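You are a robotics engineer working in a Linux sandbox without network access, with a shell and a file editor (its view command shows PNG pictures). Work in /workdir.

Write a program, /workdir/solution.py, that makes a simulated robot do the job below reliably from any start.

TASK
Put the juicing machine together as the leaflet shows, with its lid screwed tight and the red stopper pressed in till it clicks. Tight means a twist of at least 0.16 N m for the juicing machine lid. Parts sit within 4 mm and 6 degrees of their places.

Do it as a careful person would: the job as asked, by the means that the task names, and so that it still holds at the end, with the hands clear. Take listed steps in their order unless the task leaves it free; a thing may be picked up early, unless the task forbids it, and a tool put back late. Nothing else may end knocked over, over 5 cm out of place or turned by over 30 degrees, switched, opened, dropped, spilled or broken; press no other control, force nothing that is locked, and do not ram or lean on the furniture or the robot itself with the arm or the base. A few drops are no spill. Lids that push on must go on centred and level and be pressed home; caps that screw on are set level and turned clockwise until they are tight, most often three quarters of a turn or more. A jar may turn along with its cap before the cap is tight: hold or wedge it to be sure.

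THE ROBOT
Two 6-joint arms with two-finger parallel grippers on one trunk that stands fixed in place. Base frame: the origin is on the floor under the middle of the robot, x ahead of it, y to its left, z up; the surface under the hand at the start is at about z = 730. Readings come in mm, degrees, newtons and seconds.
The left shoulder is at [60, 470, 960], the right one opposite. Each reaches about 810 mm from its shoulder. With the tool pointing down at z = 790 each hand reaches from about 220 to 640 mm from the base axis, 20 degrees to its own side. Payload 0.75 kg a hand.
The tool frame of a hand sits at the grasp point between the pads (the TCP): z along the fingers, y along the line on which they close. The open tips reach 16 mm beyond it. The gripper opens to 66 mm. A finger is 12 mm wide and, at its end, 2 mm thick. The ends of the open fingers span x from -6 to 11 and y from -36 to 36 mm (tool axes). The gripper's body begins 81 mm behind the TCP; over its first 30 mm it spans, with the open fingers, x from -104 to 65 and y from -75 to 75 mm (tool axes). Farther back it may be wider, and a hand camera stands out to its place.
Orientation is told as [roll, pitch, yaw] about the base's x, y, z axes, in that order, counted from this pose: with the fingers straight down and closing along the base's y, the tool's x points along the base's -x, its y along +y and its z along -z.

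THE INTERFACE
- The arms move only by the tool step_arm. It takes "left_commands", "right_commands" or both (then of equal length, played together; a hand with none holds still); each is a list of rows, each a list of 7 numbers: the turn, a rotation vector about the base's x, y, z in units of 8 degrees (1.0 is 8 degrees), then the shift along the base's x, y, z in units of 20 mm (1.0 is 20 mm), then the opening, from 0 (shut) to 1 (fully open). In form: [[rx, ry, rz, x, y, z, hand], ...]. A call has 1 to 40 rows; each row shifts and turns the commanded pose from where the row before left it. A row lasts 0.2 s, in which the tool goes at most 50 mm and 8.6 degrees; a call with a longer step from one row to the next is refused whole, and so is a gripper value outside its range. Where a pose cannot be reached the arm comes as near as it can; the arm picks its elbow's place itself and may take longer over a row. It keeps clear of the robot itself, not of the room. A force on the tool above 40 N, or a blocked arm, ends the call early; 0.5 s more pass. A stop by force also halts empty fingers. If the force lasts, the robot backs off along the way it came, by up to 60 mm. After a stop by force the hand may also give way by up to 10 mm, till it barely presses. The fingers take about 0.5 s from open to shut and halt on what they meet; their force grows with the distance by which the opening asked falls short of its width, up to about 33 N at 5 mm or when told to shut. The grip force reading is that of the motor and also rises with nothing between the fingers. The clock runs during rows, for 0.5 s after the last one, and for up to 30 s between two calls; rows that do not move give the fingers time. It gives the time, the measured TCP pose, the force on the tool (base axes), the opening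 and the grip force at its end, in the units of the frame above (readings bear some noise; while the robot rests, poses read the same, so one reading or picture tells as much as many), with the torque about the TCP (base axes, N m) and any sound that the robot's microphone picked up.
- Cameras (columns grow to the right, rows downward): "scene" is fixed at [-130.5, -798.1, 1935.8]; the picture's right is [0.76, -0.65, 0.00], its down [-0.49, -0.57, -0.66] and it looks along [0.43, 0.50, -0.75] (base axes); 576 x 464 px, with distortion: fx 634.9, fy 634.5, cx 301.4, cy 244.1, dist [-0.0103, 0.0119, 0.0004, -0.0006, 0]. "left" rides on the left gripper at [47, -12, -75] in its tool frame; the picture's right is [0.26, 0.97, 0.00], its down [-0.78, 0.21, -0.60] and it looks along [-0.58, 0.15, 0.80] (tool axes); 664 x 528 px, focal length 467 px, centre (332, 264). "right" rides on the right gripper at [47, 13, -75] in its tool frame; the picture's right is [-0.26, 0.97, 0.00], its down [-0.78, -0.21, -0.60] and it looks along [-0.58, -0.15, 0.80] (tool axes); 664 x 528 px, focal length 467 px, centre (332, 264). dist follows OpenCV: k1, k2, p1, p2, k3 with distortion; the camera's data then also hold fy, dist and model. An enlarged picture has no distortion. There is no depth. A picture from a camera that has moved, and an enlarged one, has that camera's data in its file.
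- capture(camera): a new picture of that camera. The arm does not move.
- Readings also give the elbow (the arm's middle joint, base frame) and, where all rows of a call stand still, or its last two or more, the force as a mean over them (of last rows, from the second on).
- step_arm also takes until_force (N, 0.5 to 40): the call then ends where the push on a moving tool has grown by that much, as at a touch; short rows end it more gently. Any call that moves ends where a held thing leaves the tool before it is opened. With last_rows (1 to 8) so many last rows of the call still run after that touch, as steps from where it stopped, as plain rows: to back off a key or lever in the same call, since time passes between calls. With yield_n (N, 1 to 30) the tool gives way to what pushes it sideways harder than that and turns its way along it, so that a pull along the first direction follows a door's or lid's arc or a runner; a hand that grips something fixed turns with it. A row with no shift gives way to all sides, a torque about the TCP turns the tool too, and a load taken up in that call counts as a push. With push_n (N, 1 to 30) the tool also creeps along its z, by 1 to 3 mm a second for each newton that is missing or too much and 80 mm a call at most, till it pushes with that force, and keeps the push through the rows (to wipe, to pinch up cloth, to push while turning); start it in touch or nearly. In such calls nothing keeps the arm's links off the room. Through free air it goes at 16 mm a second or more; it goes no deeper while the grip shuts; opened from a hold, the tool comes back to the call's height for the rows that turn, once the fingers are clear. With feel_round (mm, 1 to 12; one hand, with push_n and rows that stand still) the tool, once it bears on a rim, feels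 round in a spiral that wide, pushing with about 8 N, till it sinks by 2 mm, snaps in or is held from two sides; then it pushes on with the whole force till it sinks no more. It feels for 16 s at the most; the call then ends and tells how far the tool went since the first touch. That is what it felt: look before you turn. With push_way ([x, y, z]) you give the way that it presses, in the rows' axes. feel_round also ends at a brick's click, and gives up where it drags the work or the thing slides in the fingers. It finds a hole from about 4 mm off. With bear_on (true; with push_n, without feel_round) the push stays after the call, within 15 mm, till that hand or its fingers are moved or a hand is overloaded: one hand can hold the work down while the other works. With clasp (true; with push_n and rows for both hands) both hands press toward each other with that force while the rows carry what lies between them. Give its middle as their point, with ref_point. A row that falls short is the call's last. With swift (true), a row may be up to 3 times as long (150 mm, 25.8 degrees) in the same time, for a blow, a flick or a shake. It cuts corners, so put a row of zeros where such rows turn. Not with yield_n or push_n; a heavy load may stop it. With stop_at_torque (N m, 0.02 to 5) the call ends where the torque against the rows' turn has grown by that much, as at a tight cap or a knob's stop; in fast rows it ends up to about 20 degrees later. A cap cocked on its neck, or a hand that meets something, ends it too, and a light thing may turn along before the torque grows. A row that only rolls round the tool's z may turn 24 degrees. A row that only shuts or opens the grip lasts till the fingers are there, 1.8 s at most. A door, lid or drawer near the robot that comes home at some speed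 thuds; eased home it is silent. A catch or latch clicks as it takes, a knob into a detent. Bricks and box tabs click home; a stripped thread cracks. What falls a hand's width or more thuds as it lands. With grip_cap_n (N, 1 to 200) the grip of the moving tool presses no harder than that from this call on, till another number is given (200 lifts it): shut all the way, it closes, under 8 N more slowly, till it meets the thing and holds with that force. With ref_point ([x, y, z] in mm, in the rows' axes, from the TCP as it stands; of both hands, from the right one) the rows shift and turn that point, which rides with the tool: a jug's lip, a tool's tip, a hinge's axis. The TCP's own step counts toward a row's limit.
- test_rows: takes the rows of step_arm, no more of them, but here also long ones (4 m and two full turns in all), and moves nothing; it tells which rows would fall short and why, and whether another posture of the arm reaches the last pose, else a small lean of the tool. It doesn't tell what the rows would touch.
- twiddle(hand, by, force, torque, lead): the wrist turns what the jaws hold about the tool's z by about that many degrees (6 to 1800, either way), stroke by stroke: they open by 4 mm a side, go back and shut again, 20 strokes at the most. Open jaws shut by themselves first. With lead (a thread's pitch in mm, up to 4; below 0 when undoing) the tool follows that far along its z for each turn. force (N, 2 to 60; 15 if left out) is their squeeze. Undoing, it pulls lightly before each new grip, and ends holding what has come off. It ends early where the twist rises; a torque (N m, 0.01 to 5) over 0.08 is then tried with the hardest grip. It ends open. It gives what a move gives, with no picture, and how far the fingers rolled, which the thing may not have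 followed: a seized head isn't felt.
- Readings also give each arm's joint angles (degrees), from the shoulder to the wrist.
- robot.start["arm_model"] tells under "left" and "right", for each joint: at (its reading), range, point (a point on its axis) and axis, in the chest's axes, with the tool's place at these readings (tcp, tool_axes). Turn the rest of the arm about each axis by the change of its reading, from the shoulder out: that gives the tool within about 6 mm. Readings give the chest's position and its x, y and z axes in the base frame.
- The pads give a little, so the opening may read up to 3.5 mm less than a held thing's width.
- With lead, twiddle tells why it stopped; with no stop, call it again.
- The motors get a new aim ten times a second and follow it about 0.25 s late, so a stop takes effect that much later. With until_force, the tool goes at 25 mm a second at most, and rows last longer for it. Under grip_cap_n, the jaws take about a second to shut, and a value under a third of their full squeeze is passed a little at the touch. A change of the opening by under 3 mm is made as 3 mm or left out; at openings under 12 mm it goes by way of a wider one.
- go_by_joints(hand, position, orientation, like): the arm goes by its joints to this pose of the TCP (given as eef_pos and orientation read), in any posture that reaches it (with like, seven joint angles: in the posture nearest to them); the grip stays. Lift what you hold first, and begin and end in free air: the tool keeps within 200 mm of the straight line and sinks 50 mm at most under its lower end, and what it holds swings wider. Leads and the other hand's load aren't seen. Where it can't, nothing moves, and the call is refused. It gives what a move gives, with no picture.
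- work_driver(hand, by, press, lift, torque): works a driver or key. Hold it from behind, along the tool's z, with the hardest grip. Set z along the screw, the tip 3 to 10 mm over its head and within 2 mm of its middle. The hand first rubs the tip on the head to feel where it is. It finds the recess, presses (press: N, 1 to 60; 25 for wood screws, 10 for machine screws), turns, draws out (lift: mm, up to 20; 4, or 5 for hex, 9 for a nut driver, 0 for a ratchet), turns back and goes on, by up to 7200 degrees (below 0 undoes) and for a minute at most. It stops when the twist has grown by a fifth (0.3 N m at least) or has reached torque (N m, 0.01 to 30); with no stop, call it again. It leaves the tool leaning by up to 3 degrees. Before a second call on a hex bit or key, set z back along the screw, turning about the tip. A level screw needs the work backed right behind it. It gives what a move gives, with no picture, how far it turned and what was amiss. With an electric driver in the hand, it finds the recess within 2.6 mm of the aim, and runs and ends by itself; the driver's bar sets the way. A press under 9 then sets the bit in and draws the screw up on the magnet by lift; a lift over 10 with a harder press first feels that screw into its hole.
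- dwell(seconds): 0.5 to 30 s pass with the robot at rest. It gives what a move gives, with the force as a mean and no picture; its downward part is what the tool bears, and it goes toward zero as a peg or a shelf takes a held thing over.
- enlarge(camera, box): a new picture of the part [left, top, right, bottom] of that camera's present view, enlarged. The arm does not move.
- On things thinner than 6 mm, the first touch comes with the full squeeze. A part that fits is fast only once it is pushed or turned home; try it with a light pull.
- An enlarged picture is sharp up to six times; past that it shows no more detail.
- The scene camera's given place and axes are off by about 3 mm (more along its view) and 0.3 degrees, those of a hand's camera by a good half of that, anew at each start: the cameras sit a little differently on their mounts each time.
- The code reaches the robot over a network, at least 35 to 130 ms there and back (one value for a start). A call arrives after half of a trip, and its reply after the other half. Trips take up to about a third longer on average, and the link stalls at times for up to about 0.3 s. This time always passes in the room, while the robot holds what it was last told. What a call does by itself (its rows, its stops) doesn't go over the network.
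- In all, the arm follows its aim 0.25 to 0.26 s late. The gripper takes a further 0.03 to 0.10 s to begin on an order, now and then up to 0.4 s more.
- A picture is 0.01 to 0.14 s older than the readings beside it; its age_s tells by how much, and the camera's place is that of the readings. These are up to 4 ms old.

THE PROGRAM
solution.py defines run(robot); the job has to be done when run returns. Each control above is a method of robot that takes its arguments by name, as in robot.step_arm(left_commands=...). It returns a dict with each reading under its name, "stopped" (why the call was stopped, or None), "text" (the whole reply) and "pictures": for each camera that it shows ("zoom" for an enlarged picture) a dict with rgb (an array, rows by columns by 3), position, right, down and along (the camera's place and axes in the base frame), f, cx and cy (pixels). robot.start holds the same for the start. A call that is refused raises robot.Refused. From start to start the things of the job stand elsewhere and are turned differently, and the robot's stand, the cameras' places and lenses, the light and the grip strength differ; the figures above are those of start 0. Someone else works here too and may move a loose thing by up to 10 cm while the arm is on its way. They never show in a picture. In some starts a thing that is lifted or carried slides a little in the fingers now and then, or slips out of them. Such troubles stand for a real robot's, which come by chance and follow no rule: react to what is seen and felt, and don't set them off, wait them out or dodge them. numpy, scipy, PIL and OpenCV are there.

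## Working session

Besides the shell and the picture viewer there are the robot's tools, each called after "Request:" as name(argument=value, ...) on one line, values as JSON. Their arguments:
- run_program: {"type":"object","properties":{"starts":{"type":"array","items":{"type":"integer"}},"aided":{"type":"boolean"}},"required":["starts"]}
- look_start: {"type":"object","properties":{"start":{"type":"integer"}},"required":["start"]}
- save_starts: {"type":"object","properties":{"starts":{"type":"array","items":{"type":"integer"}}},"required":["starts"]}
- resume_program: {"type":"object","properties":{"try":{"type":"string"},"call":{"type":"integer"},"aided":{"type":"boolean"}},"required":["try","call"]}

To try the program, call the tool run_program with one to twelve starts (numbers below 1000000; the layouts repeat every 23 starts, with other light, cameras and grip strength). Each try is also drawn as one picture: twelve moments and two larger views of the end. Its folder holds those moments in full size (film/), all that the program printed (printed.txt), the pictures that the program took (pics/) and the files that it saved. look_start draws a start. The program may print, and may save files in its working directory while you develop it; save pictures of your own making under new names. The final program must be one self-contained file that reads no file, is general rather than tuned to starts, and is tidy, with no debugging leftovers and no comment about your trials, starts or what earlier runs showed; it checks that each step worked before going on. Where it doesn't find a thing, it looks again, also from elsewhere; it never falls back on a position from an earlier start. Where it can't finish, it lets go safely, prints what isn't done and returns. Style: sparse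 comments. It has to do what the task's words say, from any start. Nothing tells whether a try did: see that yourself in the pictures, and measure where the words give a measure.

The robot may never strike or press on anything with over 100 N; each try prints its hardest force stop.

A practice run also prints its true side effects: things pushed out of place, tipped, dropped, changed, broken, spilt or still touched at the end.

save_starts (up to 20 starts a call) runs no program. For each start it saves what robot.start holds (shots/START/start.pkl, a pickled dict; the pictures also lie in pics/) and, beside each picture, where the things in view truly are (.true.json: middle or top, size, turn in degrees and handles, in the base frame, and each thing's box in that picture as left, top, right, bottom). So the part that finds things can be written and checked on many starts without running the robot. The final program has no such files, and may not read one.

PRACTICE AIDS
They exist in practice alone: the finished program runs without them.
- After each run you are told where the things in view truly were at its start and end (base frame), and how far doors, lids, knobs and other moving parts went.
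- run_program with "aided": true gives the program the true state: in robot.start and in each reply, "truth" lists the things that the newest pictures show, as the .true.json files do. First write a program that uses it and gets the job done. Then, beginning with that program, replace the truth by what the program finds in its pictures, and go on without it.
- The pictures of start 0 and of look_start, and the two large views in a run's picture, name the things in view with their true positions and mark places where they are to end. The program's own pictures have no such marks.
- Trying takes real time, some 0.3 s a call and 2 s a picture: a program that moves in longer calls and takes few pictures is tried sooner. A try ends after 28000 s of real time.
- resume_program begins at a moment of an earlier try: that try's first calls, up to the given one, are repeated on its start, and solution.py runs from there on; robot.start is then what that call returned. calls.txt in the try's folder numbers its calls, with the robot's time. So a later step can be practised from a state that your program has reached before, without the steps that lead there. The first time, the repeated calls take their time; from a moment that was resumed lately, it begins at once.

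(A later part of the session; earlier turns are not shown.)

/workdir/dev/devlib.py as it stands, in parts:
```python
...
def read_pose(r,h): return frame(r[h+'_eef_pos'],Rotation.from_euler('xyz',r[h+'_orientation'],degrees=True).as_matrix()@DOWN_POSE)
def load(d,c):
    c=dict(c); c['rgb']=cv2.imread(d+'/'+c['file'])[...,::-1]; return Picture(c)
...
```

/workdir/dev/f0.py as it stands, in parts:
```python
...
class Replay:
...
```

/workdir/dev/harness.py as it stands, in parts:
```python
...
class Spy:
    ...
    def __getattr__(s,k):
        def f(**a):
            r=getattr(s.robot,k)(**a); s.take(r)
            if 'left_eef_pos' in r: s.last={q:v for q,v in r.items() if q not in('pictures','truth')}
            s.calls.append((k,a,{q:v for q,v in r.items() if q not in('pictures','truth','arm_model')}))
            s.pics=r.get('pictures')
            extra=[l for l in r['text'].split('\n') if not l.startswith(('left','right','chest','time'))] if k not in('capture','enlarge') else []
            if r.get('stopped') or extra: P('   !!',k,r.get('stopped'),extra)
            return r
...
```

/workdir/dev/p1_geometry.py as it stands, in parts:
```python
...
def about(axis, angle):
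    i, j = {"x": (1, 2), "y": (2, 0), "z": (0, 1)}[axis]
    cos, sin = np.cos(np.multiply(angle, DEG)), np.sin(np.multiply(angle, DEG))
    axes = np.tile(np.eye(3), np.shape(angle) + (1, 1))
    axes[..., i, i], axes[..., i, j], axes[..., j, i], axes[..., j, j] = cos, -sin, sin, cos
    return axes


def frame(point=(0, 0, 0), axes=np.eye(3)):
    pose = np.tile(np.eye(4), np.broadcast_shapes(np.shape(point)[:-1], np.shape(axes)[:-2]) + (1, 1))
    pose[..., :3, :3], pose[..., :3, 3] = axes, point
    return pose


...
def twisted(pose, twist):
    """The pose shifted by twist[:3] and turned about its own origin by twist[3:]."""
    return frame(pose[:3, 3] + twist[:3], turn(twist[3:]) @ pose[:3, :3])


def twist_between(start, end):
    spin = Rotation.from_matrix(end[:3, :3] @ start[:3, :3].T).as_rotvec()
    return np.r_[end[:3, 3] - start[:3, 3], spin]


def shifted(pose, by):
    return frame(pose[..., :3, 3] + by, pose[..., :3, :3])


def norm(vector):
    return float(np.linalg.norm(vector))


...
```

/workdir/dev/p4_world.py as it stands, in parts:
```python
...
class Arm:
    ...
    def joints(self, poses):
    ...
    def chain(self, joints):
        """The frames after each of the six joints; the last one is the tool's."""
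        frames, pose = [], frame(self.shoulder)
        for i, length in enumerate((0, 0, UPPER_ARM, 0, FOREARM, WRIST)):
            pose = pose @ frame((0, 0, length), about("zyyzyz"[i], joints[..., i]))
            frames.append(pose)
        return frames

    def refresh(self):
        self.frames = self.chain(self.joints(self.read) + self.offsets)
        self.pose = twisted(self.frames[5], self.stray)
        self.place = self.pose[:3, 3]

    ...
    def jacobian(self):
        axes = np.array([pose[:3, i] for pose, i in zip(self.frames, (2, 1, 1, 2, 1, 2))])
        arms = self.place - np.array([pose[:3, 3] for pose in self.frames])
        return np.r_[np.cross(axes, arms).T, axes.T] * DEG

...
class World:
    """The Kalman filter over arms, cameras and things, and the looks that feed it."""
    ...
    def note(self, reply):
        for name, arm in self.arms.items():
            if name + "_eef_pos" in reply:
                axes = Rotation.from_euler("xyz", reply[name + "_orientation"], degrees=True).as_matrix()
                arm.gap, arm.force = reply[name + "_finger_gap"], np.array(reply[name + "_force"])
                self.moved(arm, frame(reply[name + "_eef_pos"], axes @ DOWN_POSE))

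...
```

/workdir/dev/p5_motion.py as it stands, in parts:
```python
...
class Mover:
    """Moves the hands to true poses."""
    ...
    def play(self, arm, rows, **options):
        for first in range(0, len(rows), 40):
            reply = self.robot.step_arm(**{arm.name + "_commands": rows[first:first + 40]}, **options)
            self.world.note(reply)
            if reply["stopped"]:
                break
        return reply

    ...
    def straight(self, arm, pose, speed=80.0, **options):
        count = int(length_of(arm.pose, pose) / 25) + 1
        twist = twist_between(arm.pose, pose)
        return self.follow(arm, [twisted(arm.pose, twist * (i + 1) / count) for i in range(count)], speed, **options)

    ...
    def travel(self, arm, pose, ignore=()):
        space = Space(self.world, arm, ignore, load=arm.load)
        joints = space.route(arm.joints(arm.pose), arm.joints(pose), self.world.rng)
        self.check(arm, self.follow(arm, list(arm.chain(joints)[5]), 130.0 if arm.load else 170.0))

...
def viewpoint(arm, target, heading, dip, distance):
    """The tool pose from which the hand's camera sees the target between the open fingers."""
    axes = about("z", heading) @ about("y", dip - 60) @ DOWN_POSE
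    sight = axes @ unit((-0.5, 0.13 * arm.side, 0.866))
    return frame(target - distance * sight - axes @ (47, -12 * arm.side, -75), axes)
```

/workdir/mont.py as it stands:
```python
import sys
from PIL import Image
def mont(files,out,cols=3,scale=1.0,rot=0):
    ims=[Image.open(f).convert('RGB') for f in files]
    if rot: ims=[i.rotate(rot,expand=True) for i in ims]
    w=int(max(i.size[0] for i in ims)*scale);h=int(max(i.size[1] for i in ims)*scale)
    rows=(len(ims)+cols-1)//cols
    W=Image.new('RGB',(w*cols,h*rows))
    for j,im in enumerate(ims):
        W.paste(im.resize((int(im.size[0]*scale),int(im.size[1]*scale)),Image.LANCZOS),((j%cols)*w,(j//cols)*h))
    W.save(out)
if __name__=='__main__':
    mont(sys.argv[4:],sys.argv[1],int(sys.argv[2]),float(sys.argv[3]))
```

Request:
run_program(starts=[0,5], aided=true)

```text
start 0: the program ran to its end; ended at 116 s after 104 calls; force stops 0; side effects: slow beaker is still touched; picture: runs/015_start0/film.png
truly, at the start (base frame, mm): juicing machine base middle [484.0, -5.0, 823.0], turned -84.0 degrees; pulp cup middle [399.0, -449.0, 782.0], turned 63.0 degrees; juice beaker middle [476.0, -228.0, 782.0], turned -90.0 degrees; froth sieve middle [392.0, -329.0, 750.0], turned -90.0 degrees; juicing bowl middle [564.0, 390.0, 777.0], turned -87.0 degrees; shaft seal middle [484.0, -332.0, 744.0], turned -49.0 degrees; wiper cage middle [601.0, -253.0, 766.0], turned -90.0 degrees; strainer basket middle [602.0, -403.0, 772.0], turned -90.0 degrees; juicing auger middle [477.0, 229.0, 775.0], turned -87.0 degrees; feed hopper middle [602.0, 236.0, 757.0], turned -87.0 degrees; food pusher middle [359.0, 240.0, 780.0], turned 98.0 degrees; juicing machine lid middle [398.0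, 388.0, 775.0], turned -87.0 degrees; spout stopper middle [255.0, -331.0, 741.0], turned -58.0 degrees; juicing machine fittings tray middle [502.0, -328.0, 734.0], turned -90.0 degrees
truly, at the end (base frame, mm): juicing machine base middle [279.0, -7.0, 823.0], turned -105.0 degrees; pulp cup middle [399.0, -449.0, 782.0], turned 63.0 degrees; juice beaker middle [215.0, -66.0, 804.0], turned -10.0 degrees; froth sieve middle [392.0, -329.0, 750.0], turned -90.0 degrees; juicing bowl middle [564.0, 390.0, 777.0], turned -87.0 degrees; shaft seal middle [484.0, -332.0, 744.0], turned -49.0 degrees; wiper cage middle [601.0, -253.0, 766.0], turned -90.0 degrees; strainer basket middle [602.0, -403.0, 772.0], turned -90.0 degrees; juicing auger middle [477.0, 229.0, 775.0], turned -87.0 degrees; feed hopper middle [602.0, 236.0, 757.0], turned -87.0 degrees; food pusher middle [359.0, 240.0, 780.0], turned 98.0 degrees; juicing machine lid middle [398.0, 388.0, 775.0], turned -87.0 degrees; spout stopper middle [255.0, -331.0, 741.0], turned -58.0 degrees; juicing machine parts tray middle [494.0, 320.0, 734.0], turned -87.0 degrees; juicing machine fittings tray middle [502.0, -328.0, 734.0], turned -90.0 degrees
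devlib.Dropped: lost sight of the beaker

start 5: the program ran to its end; ended at 175 s after 159 calls; force stops 0; side effects: slow cup is still touched; picture: runs/015_start5/film.png
truly, at the start (base frame, mm): juicing machine base middle [503.0, 58.0, 823.0], turned -90.0 degrees; pulp cup middle [520.0, -365.0, 782.0], turned -90.0 degrees; juice beaker middle [520.0, -165.0, 782.0], turned -90.0 degrees; froth sieve middle [401.0, -317.0, 750.0], turned -71.0 degrees; juicing bowl middle [618.0, 463.0, 777.0], turned -96.0 degrees; shaft seal middle [544.0, -287.0, 744.0], turned -76.0 degrees; wiper cage middle [645.0, -190.0, 766.0], turned -90.0 degrees; strainer basket middle [645.0, -340.0, 772.0], turned -90.0 degrees; juicing auger middle [506.0, 318.0, 775.0], turned -96.0 degrees; feed hopper middle [631.0, 305.0, 757.0], turned -96.0 degrees; food pusher middle [406.0, 349.0, 780.0], turned -96.0 degrees; juicing machine lid middle [454.0, 488.0, 775.0], turned -96.0 degrees; spout stopper middle [302.0, -183.0, 741.0], turned 169.0 degrees; juicing machine fittings tray middle [545.0, -265.0, 734.0], turned -90.0 degrees; juicing machine parts tray middle [538.0, 405.0, 734.0], turned -96.0 degrees
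truly, at the end (base frame, mm): juicing machine base middle [366.0, 60.0, 823.0], turned -96.0 degrees; pulp cup middle [521.0, -361.0, 816.0], turned -85.0 degrees; juice beaker middle [294.0, -4.0, 789.0], turned -113.0 degrees; froth sieve middle [401.0, -317.0, 750.0], turned -71.0 degrees; juicing bowl middle [618.0, 463.0, 777.0], turned -96.0 degrees; shaft seal middle [544.0, -287.0, 744.0], turned -76.0 degrees; wiper cage middle [645.0, -190.0, 766.0], turned -90.0 degrees; strainer basket middle [645.0, -340.0, 772.0], turned -90.0 degrees; juicing auger middle [506.0, 318.0, 775.0], turned -96.0 degrees; feed hopper middle [631.0, 305.0, 757.0], turned -96.0 degrees; food pusher middle [406.0, 349.0, 780.0], turned -96.0 degrees; juicing machine lid middle [454.0, 488.0, 775.0], turned -96.0 degrees; spout stopper middle [302.0, -183.0, 741.0], turned 169.0 degrees; juicing machine fittings tray middle [545.0, -265.0, 734.0], turned -90.0 degrees; juicing machine parts tray middle [538.0, 405.0, 734.0], turned -96.0 degrees
devlib.Failure: no free way for the right hand
```

```bash
cd /workdir; cat runs/015_start0/log.txt | cut -c1-200 | head -150
```

```text
   0 #0 SURVEY
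   6 #6     look left base:57 left:49 right:39
   6 #7     look right base:52 left:22 right:68
  11 #9     look left base:53 left:59
  14 #11     look left base:64 left:48
  16 #13     look left base:55 left:50
  23 #15     look right base:52 right:55
  26 #17     look right base:61 right:30
  28 #19     look right base:54 right:58
  28 #19 CHECKPOINT pull
  28 #19 PULL_BASE
  28 #19  WATCH left 100
  35 #21     look left base:53 left:88 right:51 strai:52 cage:62 hoppe:89
  35 #21  APPROACH right base
  40 #23     look right hoppe:85 left:37 base:57 bowl:32 lid:48 pushe:55 auger:50
  41 #24    jaws 26 -> 26.0 0.0
  43 #26    reach right [ 0.6 -0.1  0.9] [-0.2 -0.1 -0.3]
  43 #27     look right base:55 bowl:39 auger:60 lid:52 left:50
  43 #28     look scene base:40 bowl:54 auger:47 hoppe:64 left:42 right:25 beake:49
  49 #33    reach right [-0.3  0.8  0.7] [-0.   0.1  0.1]
  50 #34    jaws 0 -> 7.4 32.8
  50 #34   pull [-25.    2.5   0. ] base [525.4  -5.1 729.8] 5.3 true [520.  -2.] 6.0 [array([0.5, 0.4, 0.9]), array([-2.2, -1.3,  0.1])]
  52 #36     look scene beake:30 bowl:30 cage:56 auger:44 hoppe:72 pushe:52 left:40 right:50 base:38
  52 #37     look left base:50 cage:64 hoppe:86 left:78 right:52
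  52 #37   pull [-25.    2.5   0. ] base [519.5  -9.5 729.6] 5.2 true [515.  -7.] 5.0 [array([-0.5,  0.4,  1. ]), array([17.4, 13.1, -0.2])]
  54 #39     look scene beake:30 bowl:33 cage:56 auger:47 hoppe:79 pushe:40 left:40 right:51 base:38
  54 #40     look left base:49 cage:61 hoppe:88 left:79 right:51
  54 #40   pull [-25.   5.   0.] base [507.1 -21.3 729.5] 2.5 true [502. -18.] 3.0 [array([-0.2,  0.5,  0.3]), array([17. ,  5.7,  0.8])]
  56 #42     look scene beake:32 bowl:38 cage:56 auger:45 pushe:38 left:40 right:51 base:38
  56 #43     look left base:47 hoppe:88 left:80 right:52
  56 #43   pull [-25.   5.   0.] base [494.2 -27.3 729.4] 0.5 true [489. -24.] 1.0 [array([-0.6,  1.1,  0.5]), array([16.6,  2.1,  1.7])]
  58 #45     look scene beake:32 bowl:43 cage:53 auger:45 pushe:41 left:41 right:52 base:39
  58 #46     look left base:34 hoppe:84 left:79 right:52
  58 #46   pull [-25.   5.   0.] base [479.  -31.7 729.4] -2.5 true [470. -29.] -3.0 [array([-0.3,  1.1,  0.6]), array([16.5, -0.1,  0.8])]
  60 #48     look scene beake:34 bowl:44 cage:48 auger:45 hoppe:68 pushe:45 left:43 right:52 base:45 seal:84
  60 #49     look left base:35 cage:33 hoppe:66 left:82 right:41
  60 #49   pull [-25.   5.   0.] base [460.1 -33.2 729.3] -5.7 true [449. -29.] -6.0 [array([0. , 0.4, 1.5]), array([16.5, -1.8, -0.3])]
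  62 #51     look scene beake:34 bowl:59 seal:72 cage:42 auger:57 lid:61 hoppe:81 pushe:45 left:49 right:53 base:42
  62 #52     look left base:37 cage:36 strai:54 hoppe:72 left:86 right:62
  62 #52   pull [-25.   5.   0.] base [437.1 -32.  729.2] -9.7 true [427. -28.] -9.0 [array([-0.4,  0.9,  0. ]), array([16.6, -3.7,  0.3])]
  64 #54     look scene beake:35 cage:38 lid:75 hoppe:78 pushe:45 left:50 right:54 base:44 sieve:82
  64 #55     look left base:32 cage:36 strai:61 hoppe:75 left:87 right:50
  64 #55   pull [-25.    2.5   0. ] base [412.2 -27.4 729.2] -12.0 true [403. -24.] -12.0 [array([-0.7, -0.4,  0.2]), array([16.9, -3. , -1.3])]
  66 #57     look scene beake:36 sieve:82 auger:33 lid:80 hoppe:76 pushe:45 left:50 right:51 base:42
  66 #58     look left base:33 cage:43 strai:58 hoppe:79 left:89 right:55
  66 #58   pull [-25.   -2.5   0. ] base [385.3 -22.9 729.2] -14.0 true [375. -19.] -14.0 [array([-0.5,  0.5,  0.1]), array([15.3, -0.6, -5.9])]
  68 #60     look scene beake:42 sieve:79 auger:41 lid:79 hoppe:58 pushe:51 left:48 right:56 base:31
  68 #61     look left base:39 cage:54 strai:57 hoppe:80 left:89 right:55
  68 #61   pull [-16.2  -8.1   0. ] base [356.2 -20.9 729.2] -15.1 true [346. -17.] -15.0 [array([ 0.2,  0.9, -0.2]), array([17.1, -0.5, -0.8])]
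  70 #63     look scene beake:46 sieve:74 auger:63 lid:79 pushe:70 left:47 right:60 base?24
  70 #64     look left cage:59 strai:58 hoppe:88 left:89 right:55 base:55
  76 #71    jaws 26 -> 26.5 1.5
  78 #72 CHECKPOINT beaker
  78 #72 INSTALL beaker
  78 #72  INSPECT right beaker
  81 #74     look right beake:32 sieve:71 seal:76 cage:38 strai:70 right:70
  81 #74  WATCH left 110
  84 #75  choose beaker cost 0.0 z at pick [-0.07  0.   -1.  ] put [-0.01 -0.07 -1.  ] [210. -22. 833.]
  84 #75  PICK right beaker
  84 #75  APPROACH right beaker
  89 #77     look right sieve:54 seal:67 cage:60 right:65 beake:41 cup:63
  90 #78    jaws 24 -> 23.0 0.0
  94 #81    reach right [-0.1  0.2  1.4] [-0.1 -0.2 -0.2]
  94 #82     look right beake:47 seal:63 cage:67 right:53
  94 #83     look scene beake:38 sieve:76 seal:82 cage:60 right:51
 100 #88    reach right [-0.7 -0.8 -1.1] [ 0.  -0.3 -0.1]
 101 #89    jaws 0 -> 2.3 32.8
 103 #91     look right cage:69 right:65 beake:52
 103 #92     look scene beake:32 sieve:86 seal:83 cage:63 right:14
 103 #92   held beaker in base [ 200.4 -159.8] z 38.8 off 315.4 z 28.8 tilt 1.2 F [ 1.3  0.3 -2.7] | true in base [ 212.3 -155.7] z [ 36. 134.] tilt 2 yaw 8
 103 #92  LOWER right beaker
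 110 #94     look right base:28 beake:36
 110 #95     look scene NONE
 110 #96     look left base:45 beake:39 cage:51 strai:56 right:40
 110 #96   held beaker in base [-85.  -74.8] z 57.1 off 19.5 z 47.1 tilt 3.7 F [-0.4 -6.7 12.1] | true in base [-85.  -73.8] z [ 52. 154.] tilt 4 yaw 93
 116 #101    reach right [-16.3   3.1  -3.1] [-0.7  0.7  0.4]
 116 #102     look right base:25 beake:19
 116 #103     look scene NONE
 116 #104     look left base:32 beake:22 cage:50 strai:58 right:45
 116 #104 Traceback (most recent call last):
  File "/workdir/dev/harness.py", line 72, in guarded
    try: f()
         ~^^
  File "solution.py", line 9, in go
    checkpoint(job,n); job.install(n)
                       ~~~~~~~~~~~^^^
  File "/workdir/dev/harness.py", line 27, in g
    r=f(s,*a,**k)
  File "/workdir/dev/p7_job.py", line 275, in install
    self.lower(arm, body, planned)
    ~~~~~~~~~~^^^^^^^^^^^^^^^^^^^^
  File "/workdir/dev/harness.py", line 27, in g
    r=f(s,*a,**k)
  File "/workdir/dev/p7_job.py", line 244, in lower
    self.check_hold(arm, body, True)
    ~~~~~~~~~~~~~~~^^^^^^^^^^^^^^^^^
  File "/workdir/dev/harness.py", line 27, in g
    r=f(s,*a,**k)
  File "/workdir/dev/p7_job.py", line 210, in check_hold
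    raise Dropped(f"lost sight of the {body.name}")
devlib.Dropped: lost sight of the beaker

 116 #104 cpu 21
```

```bash
cd /workdir; cat runs/015_start5/log.txt | cut -c1-200 | grep -v 'look' | head -70; python3 mont.py /tmp/a.png 3 0.7 runs/015_start0/o00{63,94,96}.jpg runs/015_start0/o0{102,103,104}.jpg
```

```text
   0 #0 SURVEY
  28 #19 CHECKPOINT pull
  28 #19 PULL_BASE
  28 #19  WATCH right 100
  37 #21  APPROACH left base
  44 #24    jaws 26 -> 26.0 0.1
  46 #26    reach left [ 0.7 -0.4 -0.4] [0.2 0.1 0. ]
  50 #31    reach left [-0.7 -0.2  0.2] [ 0.1 -0.   0. ]
  52 #32    jaws 0 -> 7.2 27.0
  52 #32   pull [-25.  -5.   0.] base [541.9  58.9 729.6] 0.5 true [540.  59.] 1.0 [array([-7.9,  6. , -0.1]), array([ 0.2, -1.7,  0.2])]
  53 #35   pull [-25.  -5.   0.] base [538.8  59.2 729.4] -0.3 true [538.  59.] 0.0 [array([ 17.3, -11.1,   1.7]), array([-0.1, -1.3,  0.6])]
  56 #38   pull [-25.  -5.   0.] base [527.   63.3 729.4] -1.8 true [525.  63.] -2.0 [array([18.8, -8.2,  2.1]), array([-0.4, -1. ,  0.8])]
  58 #41   pull [-25.   -7.5   0. ] base [513.3  67.1 729.4] -2.7 true [511.  67.] -2.0 [array([19.5, -4.1,  1.6]), array([-1.5, -1.2, -0.8])]
  60 #44   pull [-25.   -7.5   0. ] base [498.5  68.2 729.4] -2.9 true [497.  67.] -3.0 [array([17.5,  0.8,  2.6]), array([-0.7, -0.7,  0.8])]
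  62 #45    !! step_arm stopped in row 4 (left hand): the arm was blocked; the commanded pose is now the measured one ['stops so far: 1', 'stopped in row 4 (left hand): the arm was blocked; the comman
  62 #47   pull [-25.   -7.5   0. ] base [486.4  67.9 729.4] -3.5 true [485.  67.] -3.0 [array([-1.8, -0.4, -0.9]), array([-1.5, -1.5,  0.1])]
  64 #48    !! step_arm None ['stops so far: 1']
  64 #50   pull [-25. -10.   0.] base [484.2  68.7 729.4] -3.9 true [483.  68.] -4.0 [array([13.4, -9.1, -0.7]), array([-0.2, -0.9, -0.5])]
  66 #51    !! step_arm None ['stops so far: 1']
  66 #53   pull [-25. -10.   0.] base [476.7  70.7 729.4] -4.6 true [475.  70.] -4.0 [array([17.6, -4.9, -0.3]), array([ 0.1, -0.7, -0.9])]
  69 #54    !! step_arm None ['stops so far: 1']
  69 #56   pull [-25. -10.   0.] base [466.2  71.6 729.4] -4.9 true [464.  71.] -5.0 [array([18.4,  0.6,  1.2]), array([-0.2,  0.4,  0.3])]
  71 #57    !! step_arm stopped in row 4 (left hand): the arm was blocked; the commanded pose is now the measured one ['stops so far: 2', 'stopped in row 4 (left hand): the arm was blocked; the comman
  71 #59   pull [-25.  -12.5   0. ] base [452.7  69.7 729.4] -5.4 true [451.  69.] -5.0 [array([-1.9, -0.1, -0.3]), array([-0.1, -0.2, -0.3])]
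  73 #60    !! step_arm None ['stops so far: 2']
  73 #62   pull [-25.  -12.5   0. ] base [452.5  69.8 729.5] -5.2 true [451.  69.] -5.0 [array([11. , -3.7,  2.7]), array([-0.2,  0.3, -0.1])]
  75 #63    !! step_arm None ['stops so far: 2']
  75 #65   pull [-25.  -12.5   0. ] base [448.   69.7 729.5] -5.5 true [446.  69.] -5.0 [array([15.3, -0.1, -0.3]), array([-1.6, -0.3,  0.1])]
  77 #66    !! step_arm None ['stops so far: 2']
  77 #68   pull [-25.  -12.5   0. ] base [433.8  66.8 729.4] -5.4 true [428.  64.] -5.0 [array([13.3,  4.5,  0.6]), array([-0.1, -0.8, -0.8])]
  79 #69    !! step_arm stopped in row 4 (left hand): the arm was blocked; the commanded pose is now the measured one ['stops so far: 3', 'stopped in row 4 (left hand): the arm was blocked; the comman
  79 #71   pull [-25.  -12.5   0. ] base [424.9  62.2 729.4] -5.4 true [423.  62.] -5.0 [array([ 1.4, -1.4,  0.9]), array([-0.9, -0.1,  0.6])]
  82 #72    !! step_arm None ['stops so far: 3']
  82 #74   pull [-25.  -12.5   0. ] base [424.8  62.3 729.5] -5.3 true [423.  62.] -5.0 [array([10.9, -3.3,  3.1]), array([-0.2, -0.2, -0.1])]
  84 #75    !! step_arm None ['stops so far: 3']
  84 #77   pull [-25.  -12.5   0. ] base [422.5  61.8 729.5] -5.6 true [421.  62.] -5.0 [array([16.2,  0.3,  0.2]), array([ 0.4, -0.1, -0.1])]
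  86 #78    !! step_arm stopped in row 4 (left hand): the arm was blocked; the commanded pose is now the measured one ['stops so far: 4', 'stopped in row 4 (left hand): the arm was blocked; the comman
  86 #80   pull [-25.  -12.5   0. ] base [410.1  58.8 729.5] -5.7 true [408.  58.] -6.0 [array([-1.2,  0.2,  2.8]), array([-0.6, -0.5,  0.2])]
  88 #81    !! step_arm None ['stops so far: 4']
  88 #83   pull [-25.  -12.5   0. ] base [410.1  58.8 729.6] -5.7 true [408.  58.] -6.0 [array([ 8.8, -1.9,  3.5]), array([-0.3, -1.1, -1.1])]
  90 #84    !! step_arm None ['stops so far: 4']
  90 #86   pull [-25.  -12.5   0. ] base [410.   58.9 729.6] -5.6 true [408.  58.] -6.0 [array([17.5,  0.5,  2.5]), array([ 0.2,  0.3, -0.4])]
  92 #87    !! step_arm stopped in row 4 (left hand): the arm was blocked; the commanded pose is now the measured one ['stops so far: 5', 'stopped in row 4 (left hand): the arm was blocked; the comman
  92 #89   pull [-25.  -12.5   0. ] base [404.9  57.4 729.6] -5.7 true [403.  56.] -6.0 [array([-0.6, -1. ,  0. ]), array([-0.4, -0.1,  0.7])]
  94 #90    !! step_arm None ['stops so far: 5']
  96 #93    !! step_arm None ['stops so far: 5']
  97 #94    !! step_arm None ['stops so far: 5']
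  97 #94    jaws 26 -> 26.7 2.8
  99 #95    !! step_arm None ['stops so far: 5']
  99 #95 CHECKPOINT beaker
  99 #95 INSTALL beaker
  99 #95  INSPECT right beaker
 101 #96    !! step_arm None ['stops so far: 5']
 101 #97  WATCH left 110
 103 #98    !! step_arm None ['stops so far: 5']
 103 #98    jaws 66.0 -> 65.9 0.1
 108 #99    !! step_arm None ['stops so far: 5']
 108 #99  choose beaker cost 0.0 z at pick [ 0.04 -0.06 -1.  ] put [ 0.01 -0.07 -1.  ] [289.  37. 833.]
 108 #99  PICK right beaker
 108 #99  APPROACH right beaker
 110 #100    !! step_arm None ['stops so far: 5']
 112 #102    !! step_arm None ['stops so far: 5']
 112 #102    jaws 24 -> 24.4 0.1
 113 #103    !! step_arm None ['stops so far: 5']
 113 #103    reach right [ 0.8 -1.2 -0.2] [-0.1  0.   0.1]
 116 #106    !! step_arm None ['stops so far: 5']
 117 #107    !! step_arm None ['stops so far: 5']
 118 #108    !! step_arm None ['stops so far: 5']
 119 #109    !! step_arm None ['stops so far: 5']
 120 #110    !! step_arm None ['stops so far: 5']
```

View /tmp/a.png

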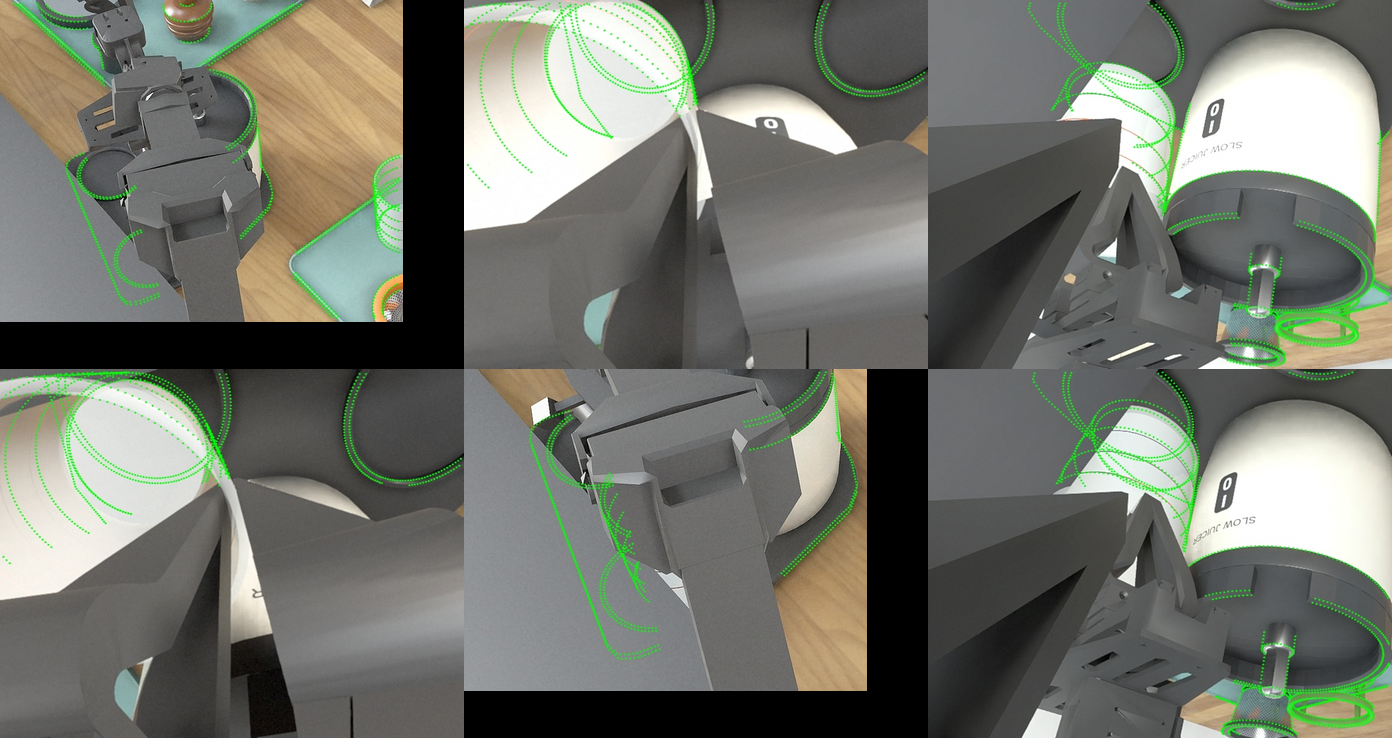

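```bash
cd /workdir/dev; cat > /tmp/p.py <<'E'
import sys; sys.path.insert(0,'/workdir/dev')
from f0 import *
w=World(Replay('../runs/011_start0')); a=w.arms['left']
C=pickle.load(open('../runs/015_start5/calls.pkl','rb')); cmd=None
for i,(k,arg,r) in enumerate(C[:93]):
    if k!='step_arm' or 'left_commands' not in arg: continue
    read=read_pose(r,'left')
    if cmd is not None:
        for row in arg['left_commands']: cmd=twisted(cmd,np.r_[np.array(row[3:6])*20,np.array(row[:3])*8*DEG])
    a.read=read; a.refresh(); J=a.jacobian()/DEG; tau=-(np.r_[r['left_force'],np.array(r['left_ft_torque'])*1000]@J)/1000
    if cmd is not None and i>=31:
        t=twist_between(read,cmd); print(i+1,'lag',t[:3].round(),(t[3:]/DEG).round(),'dq',(a.joints(cmd)-a.joints(read)).round(1),'tau',tau.round(1),'blocked' if r['stopped'] else '')
    if r['stopped'] or i==30: cmd=read
print(C[44][2]['text'])
E
python3 /tmp/p.py
```

```text
32 lag [1. 1. 0.] [-0. -0. -1.] dq [ 0.1 -0.1  0.1  0.1 -0.2  1. ] tau [ 0.4 -0.4 -2.1  0.1 -1.6  0.2] 
33 lag [-21.  -7.   1.] [ 1.  1. -3.] dq [-1.9 -1.   1.4  0.1  1.3  0.9] tau [-2.4  2.2  5.6 -0.1  4.   0.1] 
36 lag [-34. -17.   1.] [ 1.  2. -4.] dq [-3.5 -1.1  1.6 -0.5  1.5  0.4] tau [-4.4  2.7  6.  -0.6  4.3  0.1] 
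39 lag [-45. -27.   1.] [ 0.  2. -6.] dq [-4.8 -1.1  1.9 -1.5  1.   1.1] tau [-6.2  2.2  5.4 -1.5  3.9  0.1] 
42 lag [-56. -36.   1.] [-0.  2. -8.] dq [-6.3 -0.9  1.5 -1.6  0.9  1.6] tau [-7.5  2.5  4.6 -1.9  3.2  0.2] 
45 lag [-69. -43.   2.] [ -0.   2. -10.] dq [-7.9 -1.1  1.6 -2.1  1.   2.2] tau [ 0.7 -0.6 -0.6  0.1 -0.3  0.1] blocked
48 lag [-23.  -9.   0.] [ 1.  1. -2.] dq [-2.3 -0.8  1.3 -0.4  0.8  0.1] tau [-2.   0.6  4.3 -0.2  3.1  0. ] 
51 lag [-40. -22.   0.] [ 1.  2. -4.] dq [-4.5 -0.7  1.2 -0.8  1.1 -0.1] tau [-5.3  1.1  4.8 -1.1  3.6  0.1] 
54 lag [-54. -33.  -0.] [-0.  2. -7.] dq [-6.4 -0.6  1.1 -1.5  0.9  0.6] tau [-7.6  1.7  4.4 -1.9  3.2  0.2] 
57 lag [-66. -40.   1.] [-1.  1. -9.] dq [-8.  -0.8  1.3 -2.   0.3  1.9] tau [ 0.6 -0.2 -0.4  0.2 -0.2  0.1] blocked
60 lag [-25. -13.   0.] [ 0.  1. -3.] dq [-2.9 -0.5  0.8 -0.4  0.5  0.5] tau [-3.2  1.7  3.7 -0.5  2.   0.2] 
63 lag [-45. -26.   0.] [ 0.  1. -6.] dq [-5.3 -0.5  0.9 -1.2  0.8  0.8] tau [-6.2  0.7  3.4 -1.4  2.6  0.2] 
66 lag [-57. -35.   1.] [-1.  2. -8.] dq [-6.9 -0.3  0.5 -2.1  0.8  1.6] tau [-7.   0.7  2.1 -2.   1.7  0.3] 
69 lag [-73. -42.   2.] [ -1.   2. -10.] dq [-8.7 -0.5  1.  -2.7  0.1  2.1] tau [-0.4  0.6  0.9  0.1  0.5  0.2] blocked
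72 lag [-24. -13.   0.] [-0.  0. -3.] dq [-2.9 -0.6  1.  -0.7 -0.2  0.7] tau [-3.6  1.9  3.8 -0.6  2.   0.3] 
75 lag [-47. -25.  -0.] [-0.  1. -6.] dq [-5.6 -0.4  0.7 -1.3  0.6  0.9] tau [-6.9  0.9  3.5 -1.6  2.6  0.3] 
78 lag [-60. -34.   1.] [-1.  1. -9.] dq [-7.3 -0.1  0.3 -2.2  0.6  2.3] tau [ 0.3  1.3  0.5  0.3 -0.1  0.2] blocked
81 lag [-25. -13.   0.] [-0.  1. -3.] dq [-3.  -0.4  0.7 -0.7  0.   0.6] tau [-3.2  1.8  3.  -0.6  1.4  0.2] 
84 lag [-49. -26.  -0.] [-0.  1. -7.] dq [-6.  -0.4  0.7 -1.2  0.5  0.9] tau [-7.4  1.6  3.9 -1.8  2.4  0.3] 
87 lag [-70. -36.   0.] [ -0.   2. -10.] dq [-8.5 -0.1  0.2 -1.9  1.1  1.8] tau [ 0.4 -0.3 -0.2  0.2 -0.2  0.2] blocked
90 lag [-25. -13.  -0.] [-0.  1. -3.] dq [-3.  -0.3  0.6 -0.6  0.1  0.6] tau [-3.1  0.4  1.4 -0.6  1.1  0.2] 
93 lag [-22. -12.  -0.] [-0.  1. -3.] dq [-2.7 -0.1  0.3 -0.7  0.3  0.8] tau [-3.   0.8  1.2 -0.6  0.9  0.2] 
time: 62.1
left_eef_pos: [422.2, 76.5, 894.9]
left_orientation: [2.5, 16.9, 91.1]
left_force: [-1.8, -0.4, -0.9]
left_ft_torque: [0.15, -0.08, 0.17]
left_finger_gap: 7.0
left_grasp_force: 27.3
left_joint angles: [42.2, 33.2, 0.0, 74.9, 15.8, 62.9, 126.7]
left_elbow: [219.2, 326.1, 1179.2]
right_eef_pos: [371.1, -73.5, 958.1]
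right_orientation: [-1.2, -27.3, 48.9]
right_force: [-1.5, -1.5, 0.1]
right_ft_torque: [0.08, -0.07, 0.04]
right_finger_gap: 66.0
right_grasp_force: 0.2
right_joint angles: [53.1, 14.0, 0.0, 95.6, -4.6, 43.4, 7.1]
right_elbow: [137.7, -366.0, 1237.0]
left joints allow a turn about the tool's z of: [300.0, -40.0]
chest position: [-0.1, -0.2, 960.0]
chest axes: [[1.0, 0.0, 0.0], [0.0, 1.0, 0.0], [0.0, 0.0, 1.0]]
stops so far: 1
stopped in row 4 (left hand): the arm was blocked; the commanded pose is now the measured one
```

```bash
cd /workdir; sed -n '/INSTALL beaker/,$p' runs/015_start5/log.txt | grep -v 'stops so far' | cut -c1-190 | head -70
```

```text
  99 #95 INSTALL beaker
  99 #95  INSPECT right beaker
 101 #97     look right beake:37 seal:79 cage:62 right:62 base:78 strai:74 cup:81
 101 #97  WATCH left 110
 103 #98    jaws 66.0 -> 65.9 0.1
 108 #99  choose beaker cost 0.0 z at pick [ 0.04 -0.06 -1.  ] put [ 0.01 -0.07 -1.  ] [289.  37. 833.]
 108 #99  PICK right beaker
 108 #99  APPROACH right beaker
 110 #101     look right seal:84 cage:55 right:82 beake:39
 112 #102    jaws 24 -> 24.4 0.1
 113 #103    reach right [ 0.8 -1.2 -0.2] [-0.1  0.   0.1]
 113 #104     look right beake:45 right:92
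 113 #105     look scene base:50 beake:35 cup:75 sieve:74 seal:43 cage:61 right:46
 120 #110    reach right [-1.3 -0.9  1.5] [-0.2 -0.   0.1]
 121 #111    jaws 0 -> 1.6 27.3
 123 #113     look right cage:10 right:93 beake:47
 123 #114     look scene base:63 beake:31 cup:77 sieve:69 seal:38 cage:65 right:49
 123 #114   held beaker in base [ 137.3 -209.2] z 36.7 off 277.3 z 26.7 tilt 0.8 F [ 1.   1.1 -3.8] | true in base [ 136.4 -210. ] z [ 35. 131.] tilt 1 yaw 3
 123 #114  LOWER right beaker
 128 #116     look right beake:55
 128 #117     look scene base:31 beake:38 stopp:61
 128 #118     look left base:37 beake:45 cage:48 strai:61 right:35
 128 #118   held beaker in base [-99.9 -72.3] z 50.1 off 4.1 z 40.1 tilt 1.3 F [-2.3 -4.5 -0.1] | true in base [-99.4 -70.9] z [ 49. 146.] tilt 1 yaw -17
 136 #123    reach right [-0.4  1.1  4.6] [ 0.3 -0.1 -0. ]
 136 #124     look right base:34 beake:55
 136 #125     look scene base:30 beake:40 stopp:63
 136 #126     look left base:35 beake:44 cage:41 right:51
 136 #126   held beaker in base [-102.7  -72.3] z 17.0 off 0.2 z 7.0 tilt 0.3 F [ 2.   5.4 -2.3] | true in base [-101.3  -72.1] z [ 16. 112.] tilt 0 yaw -17
 141 #130    reach right [ 0.8 -1.2 -0.2] [-0.3  0.2 -0.2]
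 142 #132     look right base:35 beake:58
 142 #133     look scene base:28 beake:44 stopp:63
 142 #134     look left base:34 beake:44 cage:39 right:50
 142 #134   held beaker in base [-103.2  -71. ] z 12.2 off 1.3 z 2.2 tilt 0.3 F [-1.4 -0.4  8.9] | true in base [-102.4  -71.2] z [ 11. 106.] tilt 0 yaw -17
 142 #134  RELEASE right beaker
 145 #135    jaws 24 -> 23.5 0.0
 150 #138    jaws 66.0 -> 66.0 0.0
 150 #139     look right base:34 cage:59 right:42 beake:49
 150 #140     look scene base:31 beake:34 stopp:64
 150 #141     look left base:34 beake:38 cage:49 right:38
 150 #141   free beaker in base [-103.4  -70.8] z 11.5 off 1.8 z 1.5 tilt 0.5 F [-0.3 -1.4 -2.6] | true in base [-102.4  -71.2] z [ 11. 106.] tilt 0 yaw -17
 150 #141 CHECKPOINT cup
 150 #141 INSTALL cup
 150 #141  INSPECT right cup
 155 #143     look right cup:71 sieve:85 seal:77 cage:71 strai:66 right:70
 155 #143  WATCH left 110
 155 #143  choose cup cost 1.5 z at pick [-0.15 -0.38 -0.91] put [ 0.39  0.12 -0.91] [312. 100. 832.]
 155 #143  PICK right cup
 155 #143  APPROACH right cup
 161 #145     look right sieve:85 right:85 cup:88
 163 #146    jaws 24 -> 23.7 0.1
 167 #150    reach right [0.4 0.2 0.2] [ 0.  -0.2  0.1]
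 167 #151     look right cup:78 sieve:83 right:79
 167 #152     look scene cup:63 sieve:74 seal:75 cage:54 strai:59 right:63
 172 #155    reach right [-0.3  1.   0.2] [-0.2  0.1  0.2]
 173 #156    jaws 0 -> 1.7 27.2
 175 #158     look right sieve:82 right:87 cup:78
 175 #159     look scene cup:60 sieve:78 seal:74 cage:58 strai:59 right:66
 175 #159   held cup in base [ 163.1 -403. ] z 37.8 off 546.5 z 27.8 tilt 2.4 F [ 0.1 -0.1 -3. ] | true in base [ 160.7 -402.5] z [ 36. 136.] tilt 2 yaw 11
 175 #159  LOWER right cup
 175 #159 Traceback (most recent call last):
  File "/workdir/dev/harness.py", line 72, in guarded
    try: f()
         ~^^
  File "solution.py", line 9, in go
    checkpoint(job,n); job.install(n)
                       ~~~~~~~~~~~^^^
  File "/workdir/dev/harness.py", line 27, in g
    r=f(s,*a,**k)
  File "/workdir/dev/p7_job.py", line 275, in install
    self.lower(arm, body, planned)
```

```bash
cd /workdir/dev; cat > g1.py <<'E'
from f0 import *
w=World(Replay('../runs/011_start0')); h=sys.argv[2]; a=w.arms[h]
C=pickle.load(open('../runs/%s/calls.pkl'%sys.argv[1],'rb')); last=None; n0=int(sys.argv[5]) if len(sys.argv)>5 else 0
for i,(k,arg,r) in enumerate(C):
    if h+'_eef_pos' not in r: continue
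    read=read_pose(r,h)
    if k=='step_arm' and h+'_commands' in arg and last is not None and int(sys.argv[3])<=i+1+n0<=int(sys.argv[4]):
        cmd=last
        for row in arg[h+'_commands']: cmd=twisted(cmd,np.r_[np.array(row[3:6])*20,np.array(row[:3])*8*DEG])
        a.read=read; a.refresh(); tau=-(np.r_[r[h+'_force'],np.array(r[h+'_ft_torque'])*1000]@a.jacobian()/DEG)/1000
        print(i+1+n0,len(arg[h+'_commands']),'cmd',(a.joints(cmd)-a.joints(last)).round(2),'got',(a.joints(read)-a.joints(last)).round(2),'tau',tau.round(1),'d',(read-last)[:3,3].round(1))
    last=read
E
python3 g1.py 015_start5 right 103 156 | sed 's/  */ /g'
```

```text
103 3 cmd [-0.45 1.35 3.95 0.52 -5.68 0.32] got [-0.1 1.16 3.41 0.28 -5.32 0.55] tau [-0.1 1.2 0.7 0. -0. 0. ] d [ 1.1 1.3 -29. ]
106 6 cmd [-0.28 1.42 2.01 -0.39 -3.32 -0.19] got [-0.31 0.95 3.05 -0.36 -4.27 0.08] tau [ 0.1 1.2 1. 0. 0.3 -0. ] d [ 1.2 -4.1 -24.6]
107 2 cmd [-0. 0.61 -1.31 0.43 1.1 -0.26] got [-0. 0.94 -1.14 0.38 1.45 -0.24] tau [ 0.2 -0.4 -1.6 0. -1.2 0. ] d [-2. -0.2 -3.5]
108 2 cmd [-0. 0.01 -0.82 -0.15 0.66 -0.05] got [-0.02 0.01 -0.14 -0.02 0.02 -0.11] tau [-0.1 -0.6 -1.2 -0.1 -0.8 -0. ] d [0.6 0.2 0.6]
109 2 cmd [ 0. 0.01 -0.69 0.21 0.31 0.17] got [-0.01 0.13 -1.66 0.04 1.03 0.09] tau [ 0.2 -0.5 -1.7 0.1 -1.3 0.1] d [3.2 2.6 7.1]
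110 2 cmd [-0. -1.7 1.6 0.03 -1.38 -0.19] got [-0. -0.01 1.04 0.01 -1.35 0.01] tau [-0.3 0.2 1.4 -0. 1.2 0. ] d [-0.3 -0.1 -5.2]
111 2 cmd [0. 0. 0. 0. 0. 0.] got [-0. -0.11 0.2 -0.02 -0.18 0.02] tau [-0.2 0.7 1.9 -0. 1.4 -0.1] d [ 0. -0.1 0.1]
112 7 cmd [-0. -2.3 -2.9 0.07 5.11 -0.34] got [ 0.04 -1.65 -2.77 0.13 5.11 -0.35] tau [-0.1 -1.9 -0.6 -0.1 0.4 -0. ] d [-1.4 -0.6 30.2]
115 19 cmd [26.68 4.04 -6.09 3.43 5.06 46.6 ] got [27.13 2.76 -7.61 1.02 7.05 47.18] tau [-0.1 -0.6 -1.3 -0. -1.1 0. ] d [-206.2 167.4 12.1]
119 7 cmd [-0.21 0.74 4.99 1.2 -5.83 -0.17] got [-0.07 0.7 4.46 0.93 -5.98 0.03] tau [-0.5 0.1 0.2 -0.1 0.1 -0. ] d [ -2.3 1.4 -30.4]
120 2 cmd [-0.18 0.01 -0.65 0.31 0.94 -0.22] got [-0.28 0.11 0.05 0.82 0.57 -0.47] tau [ 0.2 -1. -1.7 0.1 -1.2 0. ] d [-1.1 -2.3 -1.4]
121 2 cmd [ 0. 0. -0.46 -0.34 0.29 0.15] got [-0.02 0.03 -0.35 -0.43 0.3 0.46] tau [ 0.2 -1.2 -1.7 -0. -1.1 0. ] d [ 1.7 -0.2 1.6]
122 2 cmd [-0. 0. -0.17 0.39 0.04 -0.33] got [-0.01 0.05 -0.18 0.46 0.29 -0.51] tau [ 0. -0.8 -1.7 0. -1.2 -0. ] d [-1.5 0.3 0.4]
123 2 cmd [ 0.2 -1.66 1.24 -0.57 -1.01 0.3 ] got [ 0.04 -0.09 0.97 -0.57 -1.1 0.21] tau [-0.2 -0.5 0.9 -0.1 1.2 -0. ] d [ 1.3 -0.9 -4. ]
127 2 cmd [ 0.17 -0.01 -0.47 -0.28 0.42 -0.36] got [-0.03 -0.05 -0.19 0.03 0.37 -0.16] tau [ 0. -1.8 -0.8 -0.1 0.2 -0. ] d [ 0.1 -0.4 1.5]
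128 2 cmd [ 0.15 0.01 0.29 -0.27 -0.28 -0.01] got [ 0.31 -0.02 -0.02 -0.59 0.03 0.03] tau [-0. -1.1 0. -0. 0.6 0. ] d [-0.8 0.5 0.4]
129 2 cmd [-0.2 0. 0.24 0.36 -0.33 -0.03] got [-0.01 -0.02 -0. 0.25 -0.18 -0.06] tau [-0. -0.4 0.6 -0. 0.8 0. ] d [-0.4 0.9 0.1]
130 2 cmd [-0.14 0.01 0.27 0.08 -0.17 0.2 ] got [ 0.01 -0.11 0.45 0.02 -0.55 0.03] tau [ 0.4 -0.1 1.5 0.2 1.5 0. ] d [-0.1 0.2 -1.2]
131 4 cmd [-0.15 2.47 0.66 0.05 -1.4 0.05] got [-0.13 -0.1 1.25 0.18 -1.62 0.2 ] tau [-0.6 4.6 2.1 -0.3 -0.5 0. ] d [ 0.6 -0.2 -5.5]
135 2 cmd [0. 0. 0. 0. 0. 0.] got [ 0.05 0.07 -0.09 -0.08 -0.03 0.07] tau [-0.2 0.3 0.9 -0.1 0.6 -0. ] d [ 0. 0.4 -0.2]
136 6 cmd [ 0.28 -2.91 -3.56 0.15 4.73 -0.11] got [ 0.01 -0.71 -2.74 0.04 4.4 -0.01] tau [ 0.2 -0.9 -0.4 0.1 0.2 -0. ] d [-0.7 -1.3 21.2]
137 3 cmd [-0. -1.38 -3.15 0.03 4.52 -0.14] got [ 0.03 -1.03 -3.94 0.07 4.87 -0.34] tau [-0.4 -1.2 -0.4 -0.2 0.3 -0.1] d [ 0. 1.1 30.6]
138 2 cmd [0. 0. 0. 0. 0. 0.] got [ 0.01 -0.06 -0.48 0.2 0.43 0.06] tau [ 0.2 -1.5 -1. -0. -0.2 0. ] d [-0.5 0.7 3.1]
142 17 cmd [-49.18 -44.74 60.01 0.64 -18.53 -52.49] got [-49.58 -44.98 57.71 2.65 -16.13 -53.4 ] tau [ 0.3 -0.1 0.9 0.2 0.7 0. ] d [ 130.1 -399.3 81.7]
144 24 cmd [ 8.31 29.44 -24.44 -17.88 13.76 146.2 ] got [ 8.49 29.68 -25.02 -18.52 15.89 145.59] tau [ 0.3 -0.6 -1.5 -0.2 -0.8 -0. ] d [ 60.5 20.3 -83.2]
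146 2 cmd [0. 0. 0. 0. 0. 0.] got [ 0.08 0.25 -0.35 -0.03 0.43 0.01] tau [ 0.5 -0.2 -1. -0. -0.7 0. ] d [-0.1 0.5 0. ]
147 3 cmd [-0.49 2.74 2.67 0.43 -6.74 1.65] got [-0.21 2.81 1.75 0.33 -6.31 1.89] tau [ 0.2 0.5 0.4 0.2 -0. 0. ] d [ 5.9 2.9 -35.7]
148 2 cmd [-0.29 -1.59 0.95 0.09 -0.44 -0.26] got [-0.23 -0.25 1.56 -0.04 -0.93 0.09] tau [-0.5 -0.1 1.4 -0. 1.1 -0. ] d [-4. -3.8 -4.8]
149 2 cmd [ 0. -0.9 -0.53 -0.17 0.48 -0.26] got [-0.13 -0.74 -0.25 0.05 0.49 -0.31] tau [-0.1 -0.4 0.4 -0. 0.5 0. ] d [ 1.4 -0.4 7.1]
150 2 cmd [ 0. -0.01 -0.57 0.46 0.24 -0.21] got [ 0.03 -0.03 -0.46 0.18 0.21 -0.11] tau [-0.2 -1. -0.4 -0.2 0.2 -0. ] d [1.3 1.5 2. ]
153 6 cmd [-0.33 4.15 0.87 -0.73 -3.38 0.96] got [-0.32 2.29 0.65 -0.32 -3.16 0.51] tau [ 0.2 0.2 -0.1 -0. -0.2 -0. ] d [ 2.9 -1.9 -23.2]
154 2 cmd [ 0.2 -0.01 0.31 0.35 -0.34 0.38] got [ 0. -0.01 0.29 -0.09 -0.39 0.3 ] tau [ 0.1 0.3 0.2 0.1 -0. 0. ] d [-0.2 -0.3 -1.3]
155 2 cmd [ 0.16 -0. 0.03 0.14 0.17 0.07] got [-0.02 0.02 0.01 0.25 0. 0.04] tau [-0.2 0.5 0.2 0. -0.1 0. ] d [-0.5 0.5 -0.4]
156 2 cmd [0. 0. 0. 0. 0. 0.] got [ 0.14 -0.01 0.1 -0.11 -0.11 0.27] tau [-0.2 1.8 0.7 0. -0.4 -0. ] d [-0.3 0.7 -0.3]
```

```bash
cd /workdir; sed -i "s/not l.startswith(('left','right','chest','time'))/not l.startswith(('left','right','chest','time','stops so far','stopped in'))/" dev/harness.py; cat > solution.py <<'E'
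import sys; sys.path.insert(0,'/workdir/dev')
from harness import *
def run(robot):
    spy=Spy(robot); w=World(spy); m=Mover(w); a=w.arms['right']; f=open('log.txt','w'); rng=np.random.default_rng(1)
    def P(*k): print(*k,file=f,flush=True)
    l=w.arms['left']; m.travel(l,viewpoint(l,np.array([520,200,745.]),-45,42,520))
    T=frame((375,-40,975),about('z',54)@about('y',-5)@DOWN_POSE); m.travel(a,T)
    def send(lags,rest=0):
        now=a.joints(a.read); ps=a.chain(now+np.array(lags))[5]
        rows=[[*(s[3:]/DEG/8),*(s[:3]/20),1] for s in (twist_between(p,q) for p,q in zip(ps,ps[1:]))]
        m.play(a,rows+[[0]*6+[1]]*rest); return now
    def solve(G,free,wz=1):
        weigh=np.diag(np.r_[5,5,5*wz,np.ones(3)/0.7/DEG]); R=weigh@a.jacobian()*free
        return np.linalg.lstsq(R,weigh@twist_between(a.pose,G),rcond=1e-6)[0]
    def back(G,band,free,n,gain=1,wz=1):
        e=solve(G,free,wz)*gain; band=np.array(band); lag=np.clip(a.lag+6*e,-band,band)
        now=send(np.linspace(a.lag,lag+e,n+1),1); a.lag=np.clip(now+lag+e-a.joints(a.read),-band,band)
    def dith(G,amp,seq):
        e=solve(G,np.ones(6)); send([0*e]+[e+np.array(amp)*s for s in seq],0); a.lag=0*e
    B=[.1,.85,.22,.18,.18,.1]; B2=[.12,.85,.35,.2,.28,.1]; F=np.array([0,0,1,1,1,1]); W=np.array([0,0,0,1,1,1])
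    S={'one':lambda G:back(G,B,F,1),'slow':lambda G:back(G,B,F,4),'wide':lambda G:back(G,B2,F,4,.8),'wrist':lambda G:back(G,B2,W,3,.9,0),
       'dither':lambda G:dith(G,[.25,1.3,.6,.45,.5,.3],[1,1,-.85,-.85,.7,.7,-.5,-.5,.3,.3,0]),'fast':lambda G:dith(G,[.4,2,1,.7,.8,.5],[1,-.9,.8,-.7,.6,-.5,.4,-.3,.15,0])}
    for name,fn in S.items():
        E=[];Z=[];C=[]
        for k in range(7):
            G=shifted(T,np.r_[rng.uniform(-3,3,2),0]); m.straight(a,shifted(T,UP*20)); m.straight(a,T); e=[];z=[]
            for i in range(4):
                t=twist_between(a.pose,G); e.append(norm(t[:2])); z.append(t[2])
                if i<3: fn(G)
            p=a.place; w.note(spy.dwell(seconds=1)); C.append(norm((a.place-p)[:2])); E.append(e); Z.append(z)
        P(name,'xy rms',np.sqrt(np.mean(np.square(E),0)),'z',np.sqrt(np.mean(np.square(Z),0)),'creep %.2f'%np.mean(C))
    pickle.dump(spy.calls,open('calls.pkl','wb'))
E
```

```text
(no output)
```

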